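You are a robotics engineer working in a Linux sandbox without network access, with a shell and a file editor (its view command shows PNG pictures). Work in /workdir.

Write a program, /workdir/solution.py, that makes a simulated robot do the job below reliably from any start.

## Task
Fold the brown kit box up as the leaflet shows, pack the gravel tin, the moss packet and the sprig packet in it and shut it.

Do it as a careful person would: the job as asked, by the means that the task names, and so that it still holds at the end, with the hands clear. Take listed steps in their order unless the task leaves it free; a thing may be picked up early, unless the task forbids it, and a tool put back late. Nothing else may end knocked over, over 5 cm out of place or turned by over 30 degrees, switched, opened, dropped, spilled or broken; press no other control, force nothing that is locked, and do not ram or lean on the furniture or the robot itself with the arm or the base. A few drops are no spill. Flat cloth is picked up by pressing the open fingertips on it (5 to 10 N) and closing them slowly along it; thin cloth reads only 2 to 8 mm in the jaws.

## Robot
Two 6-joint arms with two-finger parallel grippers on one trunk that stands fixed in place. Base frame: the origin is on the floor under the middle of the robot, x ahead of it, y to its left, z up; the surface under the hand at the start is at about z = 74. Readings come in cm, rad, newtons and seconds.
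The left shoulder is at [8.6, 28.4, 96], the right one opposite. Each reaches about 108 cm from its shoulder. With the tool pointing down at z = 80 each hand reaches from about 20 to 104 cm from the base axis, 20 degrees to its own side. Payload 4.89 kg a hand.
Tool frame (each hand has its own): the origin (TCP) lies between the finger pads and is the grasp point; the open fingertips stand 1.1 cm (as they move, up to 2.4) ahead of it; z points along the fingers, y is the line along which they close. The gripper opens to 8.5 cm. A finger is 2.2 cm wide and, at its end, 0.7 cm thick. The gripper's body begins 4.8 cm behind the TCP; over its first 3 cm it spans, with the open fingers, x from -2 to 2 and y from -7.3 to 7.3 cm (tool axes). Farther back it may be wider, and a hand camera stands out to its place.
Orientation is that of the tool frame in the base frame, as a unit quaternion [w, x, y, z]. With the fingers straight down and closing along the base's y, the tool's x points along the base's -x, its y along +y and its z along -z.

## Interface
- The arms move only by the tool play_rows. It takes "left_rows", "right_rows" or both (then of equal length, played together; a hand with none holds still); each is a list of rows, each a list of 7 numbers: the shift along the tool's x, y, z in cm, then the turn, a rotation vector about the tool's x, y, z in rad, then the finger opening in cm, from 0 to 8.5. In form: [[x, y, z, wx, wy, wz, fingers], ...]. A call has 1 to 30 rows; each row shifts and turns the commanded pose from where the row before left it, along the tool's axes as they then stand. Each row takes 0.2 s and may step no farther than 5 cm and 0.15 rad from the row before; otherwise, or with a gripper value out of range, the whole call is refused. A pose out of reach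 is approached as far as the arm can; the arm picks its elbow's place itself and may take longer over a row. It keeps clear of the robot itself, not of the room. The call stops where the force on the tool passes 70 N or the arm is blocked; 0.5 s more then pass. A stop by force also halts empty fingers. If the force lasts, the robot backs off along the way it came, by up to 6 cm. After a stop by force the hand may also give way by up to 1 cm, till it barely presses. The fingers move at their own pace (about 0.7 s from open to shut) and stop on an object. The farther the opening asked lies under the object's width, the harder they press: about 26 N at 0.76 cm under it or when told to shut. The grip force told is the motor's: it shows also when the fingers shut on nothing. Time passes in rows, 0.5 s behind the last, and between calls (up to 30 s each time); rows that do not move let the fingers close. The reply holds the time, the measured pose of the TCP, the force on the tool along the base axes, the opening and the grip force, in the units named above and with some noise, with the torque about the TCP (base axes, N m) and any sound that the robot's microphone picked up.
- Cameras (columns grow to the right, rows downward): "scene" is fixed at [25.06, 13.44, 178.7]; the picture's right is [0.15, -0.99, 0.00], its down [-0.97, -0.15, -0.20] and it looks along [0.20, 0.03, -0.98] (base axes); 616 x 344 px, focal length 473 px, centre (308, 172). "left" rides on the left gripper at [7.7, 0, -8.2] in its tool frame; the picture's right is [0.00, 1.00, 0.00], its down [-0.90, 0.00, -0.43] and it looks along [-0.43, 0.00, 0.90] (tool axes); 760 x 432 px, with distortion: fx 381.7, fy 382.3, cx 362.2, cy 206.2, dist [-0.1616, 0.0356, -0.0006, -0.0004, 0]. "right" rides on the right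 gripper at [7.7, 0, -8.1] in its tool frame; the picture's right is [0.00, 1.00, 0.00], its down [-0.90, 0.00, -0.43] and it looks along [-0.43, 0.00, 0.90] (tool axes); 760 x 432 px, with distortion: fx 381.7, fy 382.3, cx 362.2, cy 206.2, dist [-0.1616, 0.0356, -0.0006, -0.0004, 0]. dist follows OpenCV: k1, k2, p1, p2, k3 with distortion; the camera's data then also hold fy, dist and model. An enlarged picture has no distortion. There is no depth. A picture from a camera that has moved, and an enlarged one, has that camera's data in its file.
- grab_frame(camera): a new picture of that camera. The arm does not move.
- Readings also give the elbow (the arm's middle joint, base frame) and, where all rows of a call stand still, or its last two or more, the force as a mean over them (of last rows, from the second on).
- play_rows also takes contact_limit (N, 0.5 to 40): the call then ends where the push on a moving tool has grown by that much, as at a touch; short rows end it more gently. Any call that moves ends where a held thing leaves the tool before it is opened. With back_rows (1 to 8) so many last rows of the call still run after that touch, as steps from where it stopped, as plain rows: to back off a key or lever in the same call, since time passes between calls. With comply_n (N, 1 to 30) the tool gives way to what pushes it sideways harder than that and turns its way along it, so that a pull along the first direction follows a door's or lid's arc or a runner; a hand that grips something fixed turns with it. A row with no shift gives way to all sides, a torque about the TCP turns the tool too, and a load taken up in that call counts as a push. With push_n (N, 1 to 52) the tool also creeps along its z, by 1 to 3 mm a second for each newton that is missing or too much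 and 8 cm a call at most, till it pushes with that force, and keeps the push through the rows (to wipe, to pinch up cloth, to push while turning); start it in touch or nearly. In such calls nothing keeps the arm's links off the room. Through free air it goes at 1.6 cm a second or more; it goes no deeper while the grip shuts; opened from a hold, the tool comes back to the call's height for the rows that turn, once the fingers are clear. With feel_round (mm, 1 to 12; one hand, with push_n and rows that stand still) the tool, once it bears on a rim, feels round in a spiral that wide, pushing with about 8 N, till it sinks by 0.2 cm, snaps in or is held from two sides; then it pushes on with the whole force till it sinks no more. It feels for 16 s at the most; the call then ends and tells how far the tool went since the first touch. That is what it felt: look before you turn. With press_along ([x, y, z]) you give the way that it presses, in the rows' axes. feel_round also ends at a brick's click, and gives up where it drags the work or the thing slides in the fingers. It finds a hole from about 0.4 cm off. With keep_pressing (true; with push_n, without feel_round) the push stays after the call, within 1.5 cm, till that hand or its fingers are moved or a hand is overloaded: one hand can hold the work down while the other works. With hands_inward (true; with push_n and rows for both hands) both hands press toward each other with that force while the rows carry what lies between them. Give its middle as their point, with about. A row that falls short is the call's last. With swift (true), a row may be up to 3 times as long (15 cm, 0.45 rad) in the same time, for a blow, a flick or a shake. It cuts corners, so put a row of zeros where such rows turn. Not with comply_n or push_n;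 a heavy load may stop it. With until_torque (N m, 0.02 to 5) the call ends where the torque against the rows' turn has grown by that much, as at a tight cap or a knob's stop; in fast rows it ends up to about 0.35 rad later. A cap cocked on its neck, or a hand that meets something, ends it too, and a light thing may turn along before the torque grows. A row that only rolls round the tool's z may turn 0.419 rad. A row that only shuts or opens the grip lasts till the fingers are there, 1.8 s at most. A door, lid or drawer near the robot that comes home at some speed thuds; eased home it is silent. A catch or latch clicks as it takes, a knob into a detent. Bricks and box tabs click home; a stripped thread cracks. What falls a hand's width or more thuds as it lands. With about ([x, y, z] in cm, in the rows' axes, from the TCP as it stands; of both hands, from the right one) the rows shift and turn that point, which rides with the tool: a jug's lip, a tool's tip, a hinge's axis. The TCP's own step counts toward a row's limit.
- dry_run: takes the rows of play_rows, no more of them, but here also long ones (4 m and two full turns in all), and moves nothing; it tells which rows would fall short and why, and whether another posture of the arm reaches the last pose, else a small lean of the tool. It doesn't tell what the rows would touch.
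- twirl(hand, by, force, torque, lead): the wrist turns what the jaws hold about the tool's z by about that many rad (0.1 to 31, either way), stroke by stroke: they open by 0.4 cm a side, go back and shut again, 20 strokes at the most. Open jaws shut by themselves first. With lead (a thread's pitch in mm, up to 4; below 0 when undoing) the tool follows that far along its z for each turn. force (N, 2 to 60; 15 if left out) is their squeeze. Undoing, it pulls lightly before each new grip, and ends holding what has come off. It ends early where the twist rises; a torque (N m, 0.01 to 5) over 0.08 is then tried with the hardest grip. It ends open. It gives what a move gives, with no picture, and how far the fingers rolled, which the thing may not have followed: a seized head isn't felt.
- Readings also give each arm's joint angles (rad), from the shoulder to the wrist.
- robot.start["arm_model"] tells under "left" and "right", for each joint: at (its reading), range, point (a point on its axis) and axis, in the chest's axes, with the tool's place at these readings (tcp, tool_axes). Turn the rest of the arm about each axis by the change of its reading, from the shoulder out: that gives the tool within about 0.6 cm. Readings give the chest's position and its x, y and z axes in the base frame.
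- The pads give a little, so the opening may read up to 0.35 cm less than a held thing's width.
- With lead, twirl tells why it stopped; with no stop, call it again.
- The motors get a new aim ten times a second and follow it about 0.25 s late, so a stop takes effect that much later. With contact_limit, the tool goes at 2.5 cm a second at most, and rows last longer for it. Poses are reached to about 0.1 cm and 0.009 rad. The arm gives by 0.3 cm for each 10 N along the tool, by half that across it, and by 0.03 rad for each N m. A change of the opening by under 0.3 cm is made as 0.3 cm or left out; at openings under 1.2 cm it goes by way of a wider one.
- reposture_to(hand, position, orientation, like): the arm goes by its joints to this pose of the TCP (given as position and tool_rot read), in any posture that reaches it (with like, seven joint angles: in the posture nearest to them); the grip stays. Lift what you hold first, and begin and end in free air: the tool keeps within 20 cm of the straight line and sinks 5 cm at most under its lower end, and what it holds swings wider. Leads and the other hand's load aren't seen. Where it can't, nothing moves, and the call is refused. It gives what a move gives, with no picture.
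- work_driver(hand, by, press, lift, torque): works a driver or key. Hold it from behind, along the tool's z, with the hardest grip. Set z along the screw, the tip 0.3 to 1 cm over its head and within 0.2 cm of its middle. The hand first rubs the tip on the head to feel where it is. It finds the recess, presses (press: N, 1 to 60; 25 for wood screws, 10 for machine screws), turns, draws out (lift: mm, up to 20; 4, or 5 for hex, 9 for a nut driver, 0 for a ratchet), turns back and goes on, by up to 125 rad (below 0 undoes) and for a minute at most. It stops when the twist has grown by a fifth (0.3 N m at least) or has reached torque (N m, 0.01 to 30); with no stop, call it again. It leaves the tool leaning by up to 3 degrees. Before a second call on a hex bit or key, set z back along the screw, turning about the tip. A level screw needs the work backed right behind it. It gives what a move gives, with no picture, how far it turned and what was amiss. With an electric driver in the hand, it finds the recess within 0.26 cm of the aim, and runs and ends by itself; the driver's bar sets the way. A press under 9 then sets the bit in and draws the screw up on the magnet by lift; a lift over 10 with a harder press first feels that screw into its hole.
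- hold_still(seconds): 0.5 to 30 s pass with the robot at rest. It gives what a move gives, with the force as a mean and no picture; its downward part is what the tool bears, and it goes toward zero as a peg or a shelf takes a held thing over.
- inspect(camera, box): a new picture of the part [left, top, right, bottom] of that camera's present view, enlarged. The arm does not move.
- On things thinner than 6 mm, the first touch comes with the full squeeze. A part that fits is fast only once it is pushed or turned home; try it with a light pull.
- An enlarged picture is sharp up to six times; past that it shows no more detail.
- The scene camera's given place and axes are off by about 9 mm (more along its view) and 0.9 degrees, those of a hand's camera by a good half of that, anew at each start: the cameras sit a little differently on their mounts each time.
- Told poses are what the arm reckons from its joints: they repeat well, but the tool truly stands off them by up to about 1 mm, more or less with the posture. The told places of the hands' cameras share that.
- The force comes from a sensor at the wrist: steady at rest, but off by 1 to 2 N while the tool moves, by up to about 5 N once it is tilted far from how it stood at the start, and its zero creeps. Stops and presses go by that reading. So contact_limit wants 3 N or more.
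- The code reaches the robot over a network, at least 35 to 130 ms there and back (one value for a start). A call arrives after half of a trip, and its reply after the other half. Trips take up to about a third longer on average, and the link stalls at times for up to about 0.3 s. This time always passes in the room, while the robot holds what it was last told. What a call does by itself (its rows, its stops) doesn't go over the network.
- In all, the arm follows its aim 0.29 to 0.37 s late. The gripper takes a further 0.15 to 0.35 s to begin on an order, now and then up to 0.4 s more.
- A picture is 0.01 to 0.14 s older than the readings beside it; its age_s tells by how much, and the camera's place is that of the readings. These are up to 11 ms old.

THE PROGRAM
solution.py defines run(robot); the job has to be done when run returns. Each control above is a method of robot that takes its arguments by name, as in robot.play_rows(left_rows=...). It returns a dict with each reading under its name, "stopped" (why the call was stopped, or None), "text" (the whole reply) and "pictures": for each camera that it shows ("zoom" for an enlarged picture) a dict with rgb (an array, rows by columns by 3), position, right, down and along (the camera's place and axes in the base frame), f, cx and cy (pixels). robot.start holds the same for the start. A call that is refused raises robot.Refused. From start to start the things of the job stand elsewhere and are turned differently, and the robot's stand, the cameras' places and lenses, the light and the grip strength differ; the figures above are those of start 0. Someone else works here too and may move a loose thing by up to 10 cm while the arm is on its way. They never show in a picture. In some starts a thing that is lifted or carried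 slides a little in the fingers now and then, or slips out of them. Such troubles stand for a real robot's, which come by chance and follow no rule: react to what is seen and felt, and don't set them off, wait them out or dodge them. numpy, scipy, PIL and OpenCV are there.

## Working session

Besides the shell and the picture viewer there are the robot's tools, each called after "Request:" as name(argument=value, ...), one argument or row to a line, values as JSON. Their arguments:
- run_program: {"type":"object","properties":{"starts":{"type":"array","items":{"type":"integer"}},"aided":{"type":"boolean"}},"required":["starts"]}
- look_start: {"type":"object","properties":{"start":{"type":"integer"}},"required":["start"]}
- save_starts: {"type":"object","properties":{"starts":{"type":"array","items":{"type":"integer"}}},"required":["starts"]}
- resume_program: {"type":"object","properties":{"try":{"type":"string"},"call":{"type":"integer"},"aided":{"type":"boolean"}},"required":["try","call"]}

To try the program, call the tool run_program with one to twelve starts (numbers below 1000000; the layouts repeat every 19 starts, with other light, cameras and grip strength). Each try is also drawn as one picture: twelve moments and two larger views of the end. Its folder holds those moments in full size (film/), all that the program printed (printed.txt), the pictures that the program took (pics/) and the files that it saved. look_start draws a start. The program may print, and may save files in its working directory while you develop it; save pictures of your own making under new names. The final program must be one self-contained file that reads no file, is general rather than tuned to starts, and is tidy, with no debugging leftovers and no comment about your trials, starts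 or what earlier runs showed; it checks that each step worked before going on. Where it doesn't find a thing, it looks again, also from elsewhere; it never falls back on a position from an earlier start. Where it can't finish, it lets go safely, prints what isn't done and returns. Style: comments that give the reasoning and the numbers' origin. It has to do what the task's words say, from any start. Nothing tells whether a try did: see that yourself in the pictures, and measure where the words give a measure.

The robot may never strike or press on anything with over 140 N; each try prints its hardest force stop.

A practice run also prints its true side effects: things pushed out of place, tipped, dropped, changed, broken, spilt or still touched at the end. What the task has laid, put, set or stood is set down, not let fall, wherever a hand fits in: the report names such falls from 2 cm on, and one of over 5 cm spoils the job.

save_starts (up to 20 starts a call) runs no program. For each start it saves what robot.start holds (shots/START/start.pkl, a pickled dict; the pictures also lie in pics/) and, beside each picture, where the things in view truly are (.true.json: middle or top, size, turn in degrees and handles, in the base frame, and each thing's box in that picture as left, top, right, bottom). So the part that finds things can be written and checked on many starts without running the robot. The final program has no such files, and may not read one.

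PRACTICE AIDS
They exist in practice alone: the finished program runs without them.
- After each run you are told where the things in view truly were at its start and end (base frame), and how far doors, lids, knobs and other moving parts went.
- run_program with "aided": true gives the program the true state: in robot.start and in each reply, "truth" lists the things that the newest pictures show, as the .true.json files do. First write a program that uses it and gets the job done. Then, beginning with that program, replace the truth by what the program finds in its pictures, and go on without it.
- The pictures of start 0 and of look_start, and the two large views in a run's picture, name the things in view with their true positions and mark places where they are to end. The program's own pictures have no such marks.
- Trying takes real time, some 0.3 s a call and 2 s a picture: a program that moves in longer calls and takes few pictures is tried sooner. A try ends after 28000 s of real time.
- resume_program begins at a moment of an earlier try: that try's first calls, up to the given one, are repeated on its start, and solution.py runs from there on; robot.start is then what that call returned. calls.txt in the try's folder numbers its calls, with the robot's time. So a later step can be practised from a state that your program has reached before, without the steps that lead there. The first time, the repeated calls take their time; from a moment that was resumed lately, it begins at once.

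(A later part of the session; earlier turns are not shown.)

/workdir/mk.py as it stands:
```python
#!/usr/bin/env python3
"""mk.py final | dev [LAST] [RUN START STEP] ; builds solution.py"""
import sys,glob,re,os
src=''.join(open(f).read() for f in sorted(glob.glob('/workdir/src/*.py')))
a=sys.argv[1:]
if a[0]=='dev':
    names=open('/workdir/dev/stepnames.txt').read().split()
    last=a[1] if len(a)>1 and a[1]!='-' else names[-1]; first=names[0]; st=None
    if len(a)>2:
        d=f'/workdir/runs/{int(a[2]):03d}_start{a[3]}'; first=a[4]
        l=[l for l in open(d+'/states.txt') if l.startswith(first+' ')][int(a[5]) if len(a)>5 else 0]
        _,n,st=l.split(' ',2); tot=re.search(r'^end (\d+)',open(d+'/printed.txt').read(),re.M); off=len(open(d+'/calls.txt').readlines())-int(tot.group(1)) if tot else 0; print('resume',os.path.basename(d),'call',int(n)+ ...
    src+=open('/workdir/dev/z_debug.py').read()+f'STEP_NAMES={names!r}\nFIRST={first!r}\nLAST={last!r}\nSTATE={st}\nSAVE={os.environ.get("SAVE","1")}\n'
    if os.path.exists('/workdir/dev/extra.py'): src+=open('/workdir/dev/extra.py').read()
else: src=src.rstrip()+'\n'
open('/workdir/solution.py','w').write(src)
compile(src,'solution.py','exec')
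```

View /workdir/pics/m108.png

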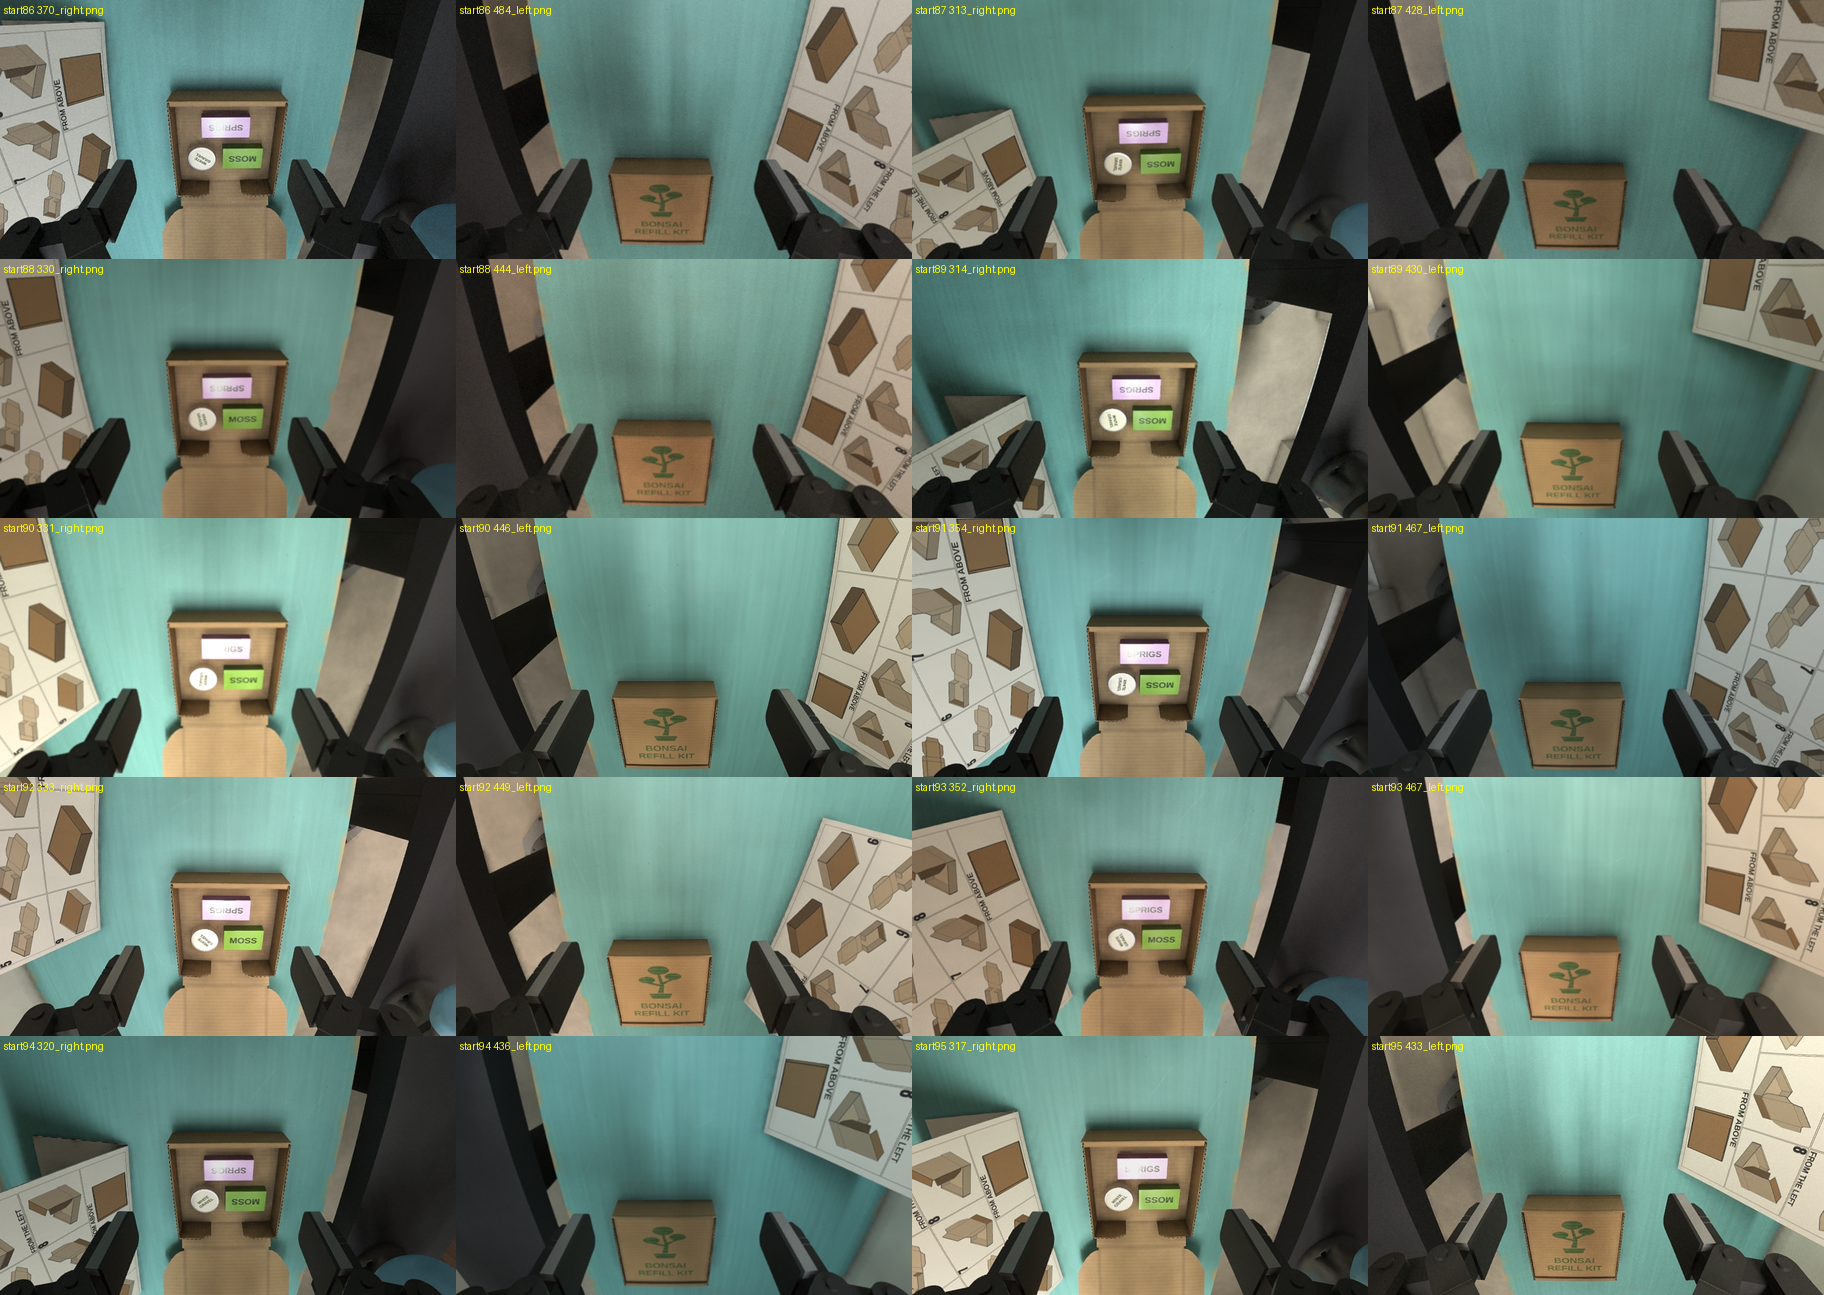

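```bash
cd /workdir && cat dev/m108.py; cat dev/mont.py; for s in 86 93; do echo == $s; cat runs/123_start$s/printed.txt; ls runs/123_start$s; ls runs/123_start$s/pics | grep png | tr '\n' ' '; done
```

```text
import glob,os,sys
from PIL import Image,ImageDraw
run=sys.argv[1]; idx=[int(x) for x in sys.argv[2].split(',')]; out=sys.argv[3]
ds=sorted(glob.glob(f'runs/{run}_start*'))
ims=[]
for d in ds:
    fs=sorted(glob.glob(d+'/pics/*.png'))
    for i in idx: ims.append((d.split('_')[-1]+' '+os.path.basename(fs[i]),Image.open(fs[i]).convert('RGB')))
cols=4; w,h=456,259
W=Image.new('RGB',(w*cols,h*((len(ims)+cols-1)//cols)))
for k,(n,i) in enumerate(ims):
    i=i.resize((w,h),Image.LANCZOS); ImageDraw.Draw(i).text((4,4),n,fill=(255,255,0)); W.paste(i,((k%cols)*w,(k//cols)*h))
W.save(out)
import sys,glob,os
from PIL import Image,ImageDraw
# usage: mont.py rundir|- cols scale names...
d=sys.argv[1]
if d=='-': d=sorted(glob.glob('/workdir/runs/*/'),key=os.path.getmtime)[-1]
elif not os.path.isdir(d): d=glob.glob(f'/workdir/runs/{int(d):03d}_*')[0]
cols=int(sys.argv[2]); sc=float(sys.argv[3]); fs=[]
for n in sys.argv[4:]: fs+=sorted(glob.glob(os.path.join(d,n+'.png')))
ims=[Image.open(f).convert('RGB') for f in fs]
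w=int(max(i.size[0] for i in ims)*sc); h=int(max(i.size[1] for i in ims)*sc)
W=Image.new('RGB',(w*cols,h*((len(ims)+cols-1)//cols)))
for k,(i,f) in enumerate(zip(ims,fs)):
    s=min(w/i.size[0],h/i.size[1])
    i=i.resize((int(i.size[0]*s),int(i.size[1]*s)),Image.LANCZOS); ImageDraw.Draw(i).text((4,4),os.path.basename(f)[:-4],fill=(255,255,0)); W.paste(i,((k%cols)*w,(k//cols)*h))
W.save('/workdir/pics/m.png'); print(d,W.size)
== 86
Trying again: the moss packet is not between the fingers
The box is folded, packed and shut.
calls.txt
film
film.png
pics
printed.txt
solution.py
000_left.png 000_right.png 000_scene.png 003_left.png 004_right.png 008_left.png 009_right.png 013_left.png 014_right.png 017_left.png 018_right.png 038_left.png 039_right.png 057_left.png 058_right.png 062_left.png 063_right.png 067_left.png 068_right.png 072_left.png 073_right.png 076_left.png 077_right.png 081_left.png 082_right.png 086_right.png 096_right.png 111_right.png 126_right.png 137_right.png 148_right.png 153_left.png 162_left.png 172_left.png 183_left.png 188_right.png 236_left.png 237_right.png 257_left.png 258_right.png 261_left.png 262_right.png 265_right.png 283_right.png 287_left.png 288_right.png 291_right.png 314_right.png 317_right.png 320_left.png 321_right.png 324_right.png 341_right.png 345_left.png 346_right.png 349_right.png 366_right.png 369_left.png 370_right.png 381_left.png 382_right.png 392_left.png 405_left.png 418_left.png 431_left.png 436_left.png 437_right.png 463_right.png 476_left.png 477_right.png 484_left.png 485_right.png == 93
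Trying again: the sprig packet is not between the fingers
The box is folded, packed and shut.
calls.txt
film
film.png
pics
printed.txt
solution.py
000_left.png 000_right.png 000_scene.png 003_left.png 004_right.png 008_left.png 009_right.png 013_left.png 014_right.png 017_left.png 018_right.png 036_left.png 037_right.png 041_left.png 042_right.png 045_left.png 046_right.png 050_left.png 051_right.png 054_left.png 055_right.png 059_left.png 060_right.png 064_right.png 074_right.png 091_right.png 105_right.png 116_right.png 127_right.png 133_left.png 142_left.png 152_left.png 163_left.png 168_right.png 219_left.png 220_right.png 240_left.png 241_right.png 244_left.png 245_right.png 248_right.png 267_right.png 270_left.png 271_right.png 274_right.png 291_right.png 294_left.png 295_right.png 299_right.png 321_right.png 324_right.png 327_left.png 328_right.png 331_right.png 348_right.png 351_left.png 352_right.png 363_left.png 364_right.png 375_left.png 388_left.png 401_left.png 413_left.png 419_left.png 420_right.png 446_right.png 459_left.png 460_right.png 467_left.png 468_right.png 
```

```bash
cd /workdir && python3 dev/mont.py runs/123_start86 3 0.8 'pics/288_right' 'pics/291_right' 'pics/314_right' 'pics/317_right' 'pics/321_right' 'pics/324_right' && cp pics/m.png pics/m86.png && python3 dev/mont.py runs/123_start93 3 0.8 'pics/295_right' 'pics/299_right' 'pics/321_right' 'pics/324_right' 'pics/328_right' 'pics/331_right' && cp pics/m.png pics/m93.png; sed -n 288,326p runs/123_start86/calls.txt | cut -c1-170
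```

```text
runs/123_start86 (1824, 690)
runs/123_start93 (1824, 690)
288 557.4 s play_rows
289 558.7 s play_rows
290 561.0 s play_rows
291 562.1 s play_rows
292 567.3 s play_rows
293 569.7 s play_rows
294 571.1 s play_rows
295 572.4 s play_rows
296 574.1 s play_rows
297 575.2 s hold_still
298 575.3 s grab_frame
299 578.8 s play_rows
300 579.9 s hold_still
301 580.0 s grab_frame
302 580.1 s grab_frame
303 583.7 s play_rows
304 584.8 s hold_still
305 584.9 s grab_frame
306 588.2 s play_rows
307 589.3 s hold_still
308 593.1 s play_rows
309 594.7 s play_rows
310 596.0 s play_rows
311 597.6 s play_rows
312 599.2 s play_rows
313 601.2 s play_rows
314 602.4 s play_rows
315 607.5 s play_rows
316 609.9 s play_rows
317 611.5 s play_rows
318 612.9 s play_rows
319 614.5 s play_rows
320 615.6 s hold_still
321 615.7 s grab_frame
322 619.2 s play_rows
323 620.3 s hold_still
324 620.4 s grab_frame
325 620.6 s grab_frame
326 624.2 s play_rows
```

View /workdir/pics/m86.png

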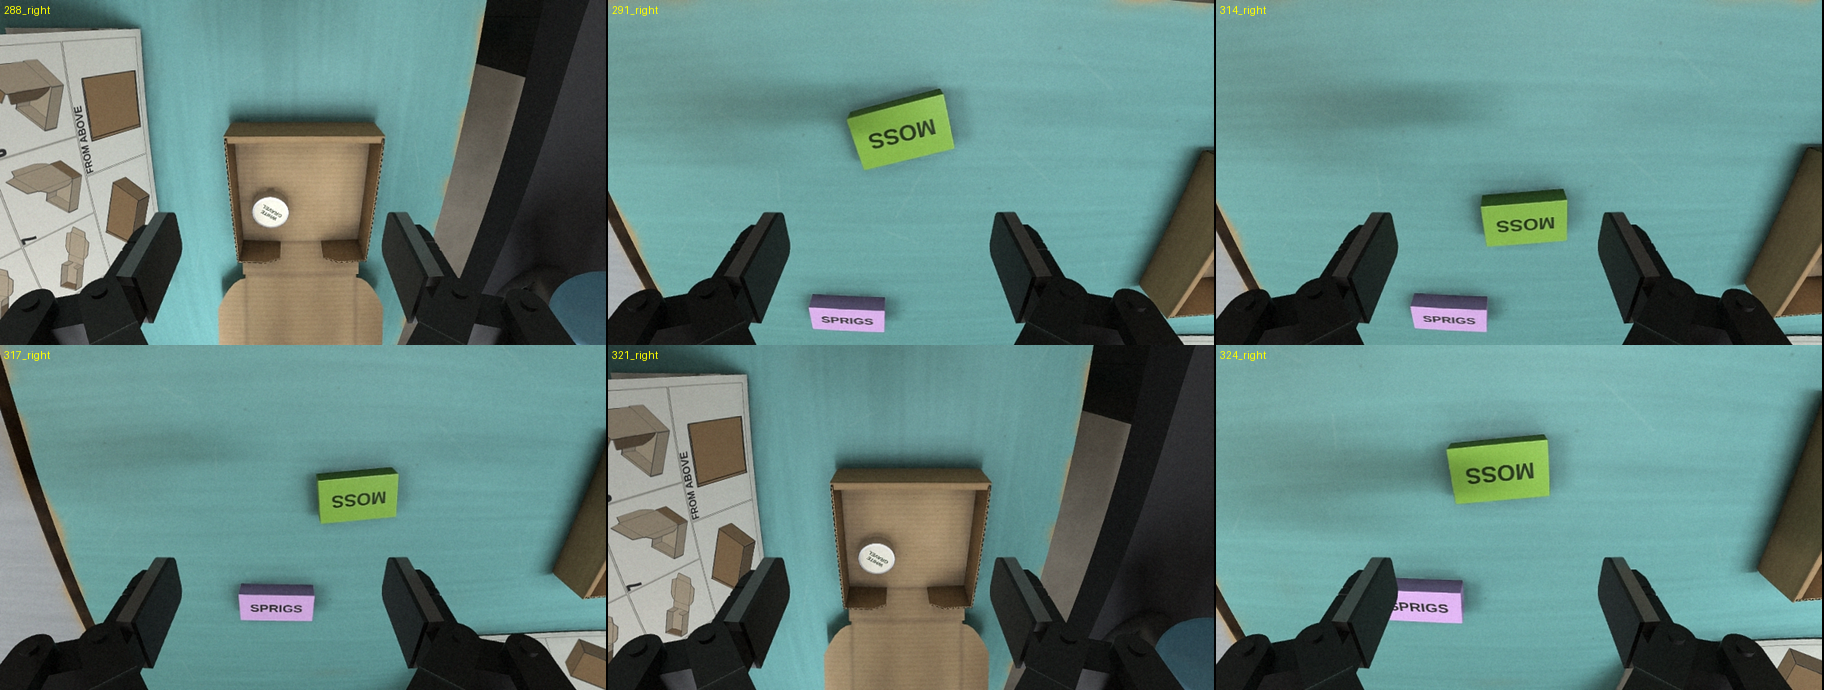

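View /workdir/pics/m93.png

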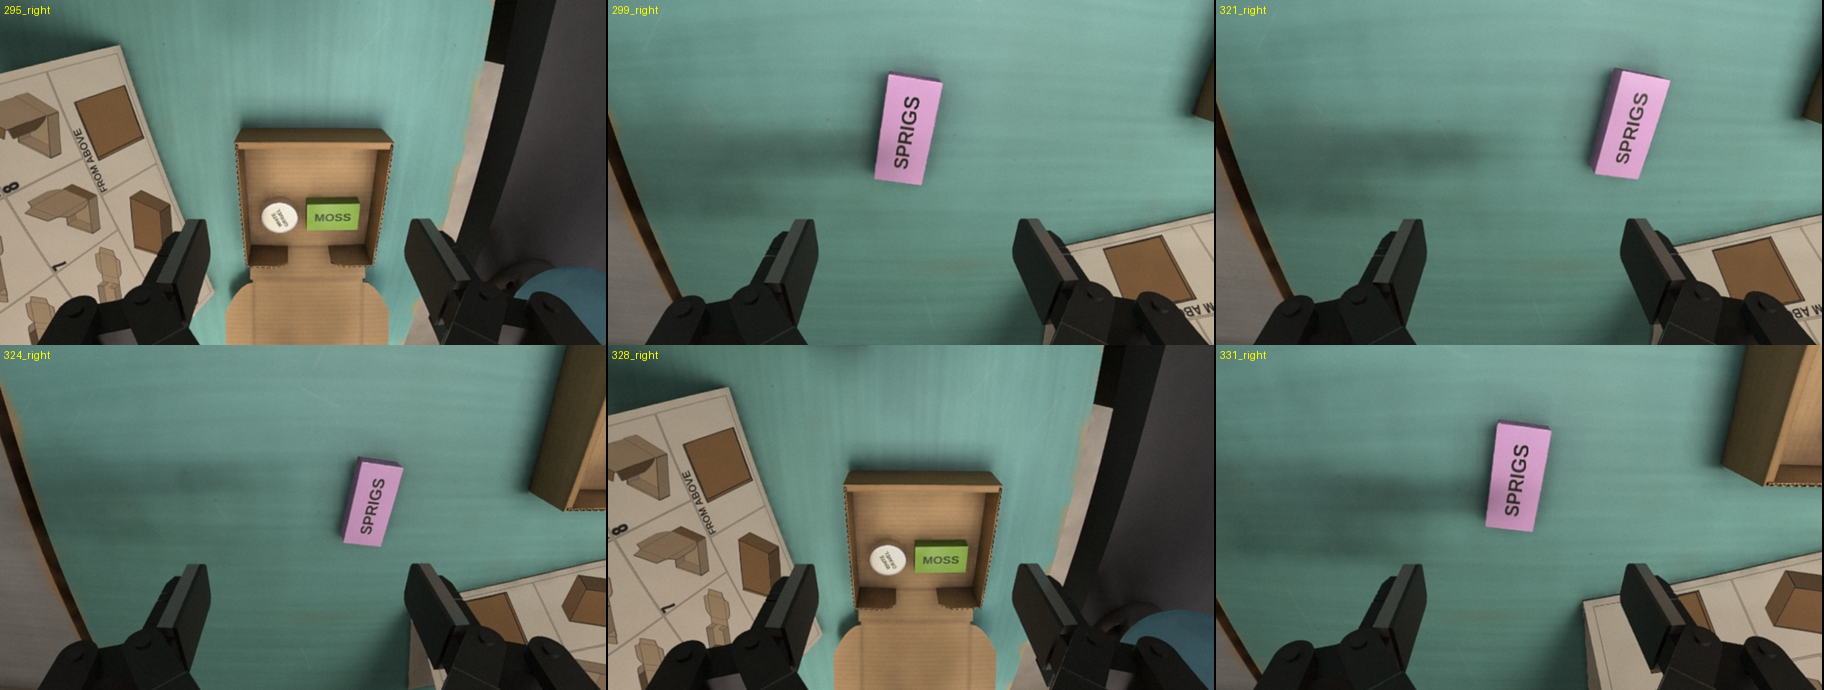

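```bash
cd /workdir && cmp solution.py runs/123_start95/solution.py && echo same-as-run-123; ./mk.py final && cmp solution.py dev/solution_123.py && echo same-as-final-build; grep -nE "^(import|from) " solution.py; echo ---; grep -nE "open\(|np\.load|pickle|imread|imwrite|\.save\(|truth|sleep" solution.py; echo ---; grep -niE "trial|start [0-9]|runs? (showed|[0-9])|earlier|debug|todo|practice" solution.py; echo ---; awk 'length>100' solution.py | wc -l; python3 -m pyflakes solution.py 2>&1 | head; sed -n 1,60p solution.py
```

```text
same-as-run-123
same-as-final-build
13:import re
14:from collections import namedtuple
15:from contextlib import suppress
16:from functools import partial
18:import cv2
19:import numpy as np
20:from scipy.optimize import least_squares
21:from scipy.spatial.transform import Rotation
---
---
---
0
python3.13: No module named pyflakes
"""Fold the brown kit box as the leaflet shows, pack the three things in it and shut it.

The hands' cameras find the blank by fitting a jointed model of it to its outline. The blank is
slid to where both arms reach round it; then one hand holds it while the other folds. Card springs
back, so each crease is bent well past its final angle and looked at afterward.

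Lengths are cm, forces N and angles degrees unless a name says otherwise.

The box frame has its origin on the table under the middle of the box's floor, y toward the
lid and z up. Once the blank is squared up, x points away from the robot and y to its left.
"""

import re
from collections import namedtuple
from contextlib import suppress
from functools import partial

import cv2
import numpy as np
from scipy.optimize import least_squares
from scipy.spatial.transform import Rotation

X, Y, Z = np.eye(3)
HANDS = ("left", "right")


class Trouble(Exception):
    """A move or a step did not go as planned."""


# ---------------------------------------------------------------- geometry

Pose = namedtuple("Pose", "position rotation opening")


def vec(*values):
    return np.array(values, float)


def cos(degrees):
    return np.cos(np.radians(degrees))


def sin(degrees):
    return np.sin(np.radians(degrees))


def turn(axis, degrees):
    return Rotation.from_rotvec(np.radians(degrees) * np.asarray(axis, float)).as_matrix()


def tool(camera, lean_x=0.0, lean_y=0.0):
    """Fingers down, the camera on the side `camera`, the wrist leaning toward +x and +y.

    The camera is never put on the +x side, where the wrist joint runs out of travel.
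    """
    upright = np.column_stack([camera, np.cross(-Z, camera), -Z])
    return turn(vec(-lean_y, lean_x, 0), 1) @ upright
```

```bash
cd /workdir && tail -n 130 solution.py
```

```text
        arms.go("left", [self.behind(LID_CREASE, 10, a) for a in range(100, 141, 5)], step=1.5)
        arms.wait(3)
        arms.ease_off("right", 0.6 * Z)
        arms.go("right", self.tip((0, -22, 14), holder, 6))
        arms.go("left", [self.behind(LID_CREASE, reach, a)
                         for a, reach in ((145, 9.3), (150, 8.6), (155, 8))], step=1.5)
        self.scene.folds.update({"back wall": 90, "lid": 64})
        self.look_from_front()

    def tuck_flap(self):
        """The right hand straddles the lid's front corner, which it bends in and leads down."""
        arms, backstop = self.arms, tool(Y, 0, 30)

        def astride(gape, out, hinge_y):
            """One finger on the lid, which gapes by `gape`, and one on the flap.

            With `out` at 0 they hold the flap square. The pushed back wall gives to `hinge_y`.
            """
            along, outer = vec(0, -cos(gape), sin(gape)), vec(0, sin(gape), cos(gape))
            reach = FLAP_HINGE - LID_HINGE + out - 7 * cos(22)
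            return self.tip(vec(0, hinge_y, LID_CREASE[2]) + reach * along + CARD / 2 * outer,
                            tool(-X, 0, gape - 22), 7, 1)

        arms.go("right", [self.tip((0, -16, 22), tool(-X), 7), astride(40, 3, HALF_Y)])
        arms.go("right", [astride(gape, 3, HALF_Y) for gape in (35, 30, 24)], step=1.5)
        # The lid is now under the right hand; the left one goes behind the box as a backstop.
        arms.go("left", [self.tip((0, 7, 14), tool(Y, 0, 45), 0)]
                + [self.tip(point, backstop, 8.5) for point in ((0, 16, 12), (0, 14, 1))])
        arms.go("left", self.tip((0, 11.15, 1), backstop, 8.5), step=1)
        arms.go("right", [astride(24, out, 10.35) for out in (1.5, 0.5, -0.5)]
                + [astride(gape, -0.5, 10.35) for gape in (20, 16, 13, 10)], step=0.5)
        arms.go("right", [astride(gape, 2.5, 10.65) for gape in (10, 6, 3, 0, -1)], step=0.5)
        arms.wait(3)
        arms.shift("right", 10 * Z)
        arms.go("left", [self.tip((0, 15, 3), backstop, 8.5), self.tip((0, 30, 20), backstop, 8.5)])

    def lid_gape(self):
        self.overview(BACK)
        return 180 - self.scene.folds["back wall"] - self.scene.folds["lid"]

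    def shut(self):
        """Step 9, from wherever the lid stands. Within 12 degrees of shut, its flap is in."""
        folds, gape = self.scene.folds, self.lid_gape()
        if gape > 140:
            self.stand_lid_up()
        elif gape > 12:
            self.arms.travel(left=self.tip((0, 32, 18), tool(Y, 0, 45), 0),
                             right=self.tip((0, -22, 14), tool(-Y, 0, -40), 0))
        if gape > 12:
            self.lean_lid_over()
            self.tuck_flap()
            folds.update({"back wall": 88, "lid": 92, "flap": 75})
            gape = self.lid_gape()
        if gape < 12:
            self.press_wall_top()  # handling the tray lets the rolled wall creep up
            gape = self.lid_gape()
        # The lid's edge shows only once it is over the walls' outline: good for about 6 degrees.
        if gape > 6 or folds["back wall"] < 80:
            raise Trouble("the lid stands open")

    # ---- carrying on after trouble

    def let_go(self):
        """Set down what hangs in the fingers, open them and draw both hands back and up."""
        arms, hitches = self.arms, self.arms.hitches
        arms.wait(1)  # fingers that have lost their load take that long to come to rest
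        for hand in ("right", "left"):
            height = arms.fingertips(hand)[2] - self.scene.table_z
            with suppress(*hitches):
                if arms.holds_item(hand) and height > 1.5:
                    arms.shift(hand, (1 - height) * Z, step=0.4, touch=4)
            if height < 24:
                with suppress(*hitches):
                    arms.grip(hand, min(max(arms.width(hand) + 1.5, 3), 8.5))
                    arms.ease_off(hand, -8 * arms.aim[hand].rotation[:, 2])
                with suppress(*hitches):
                    arms.shift(hand, max(0, self.scene.table_z + 26 - arms.fingertips(hand)[2]) * Z)

    def find_box_again(self):
        """After trouble the box may have moved and its loose panels may stand otherwise."""
        # Should the box have to be searched for, these are the shapes that a step can leave it in.
        if self.tabs_are_home():
            self.scene.folds.update(TRAY)
            loose, angles = BACK, [(0, 0), (25, 0), (75, 50), (88, 92)]
        else:
            loose = ("front wall", "wall top", "inner wall", *SIDE_WALLS)
            angles = [(5, 0, 0), (50, 45, 55), (90, 80, 100, 90, 90)]
        try:
            self.overview(loose)
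        except Trouble:
            self.scan_table([{**self.scene.folds, **dict(zip(loose, shape))} for shape in angles])
            self.overview(loose)
        if self.scene.box.gap(self.place) > 5:
            self.bring_to_place()

    def work(self, steps):
        """Each step has four attempts."""
        for index, step in enumerate(steps):
            for attempt in range(4):
                try:
                    if attempt and self.place is not None:
                        self.find_box_again()
                    step()
                    break
                except self.arms.hitches as trouble:
                    print(f"Trouble in {step.__name__}: {trouble}")
                    self.let_go()
            else:
                print("Not done:", ", ".join(left.__name__ for left in steps[index:]))
                return
        print("The box is folded, packed and shut.")


def touching(corners, along, outer, reach):
    """Where fingertips must be, from a hinge, to touch a panel `reach` cm along its outer face.

    `corners` are the fingers' corners as seen from the tips. The contact passes smoothly from
    one corner to the next as the panel turns.
    """
    depth = -corners @ outer
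    weights = np.exp(4 * (depth - depth.max()))
    contact = weights @ corners / weights.sum()
    return (reach - contact @ along) * along + (CARD / 2 + depth.max()) * outer


def run(robot):
    job = Job(robot)
    job.work([job.survey, job.square_up, job.calibrate, job.raise_sides, job.fold_front_ears,
              job.fold_back_ears, job.roll_front_wall, job.raise_back_wall, job.pack,
              job.draw_tray_over, job.fold_wings_and_flap, job.shut])
```

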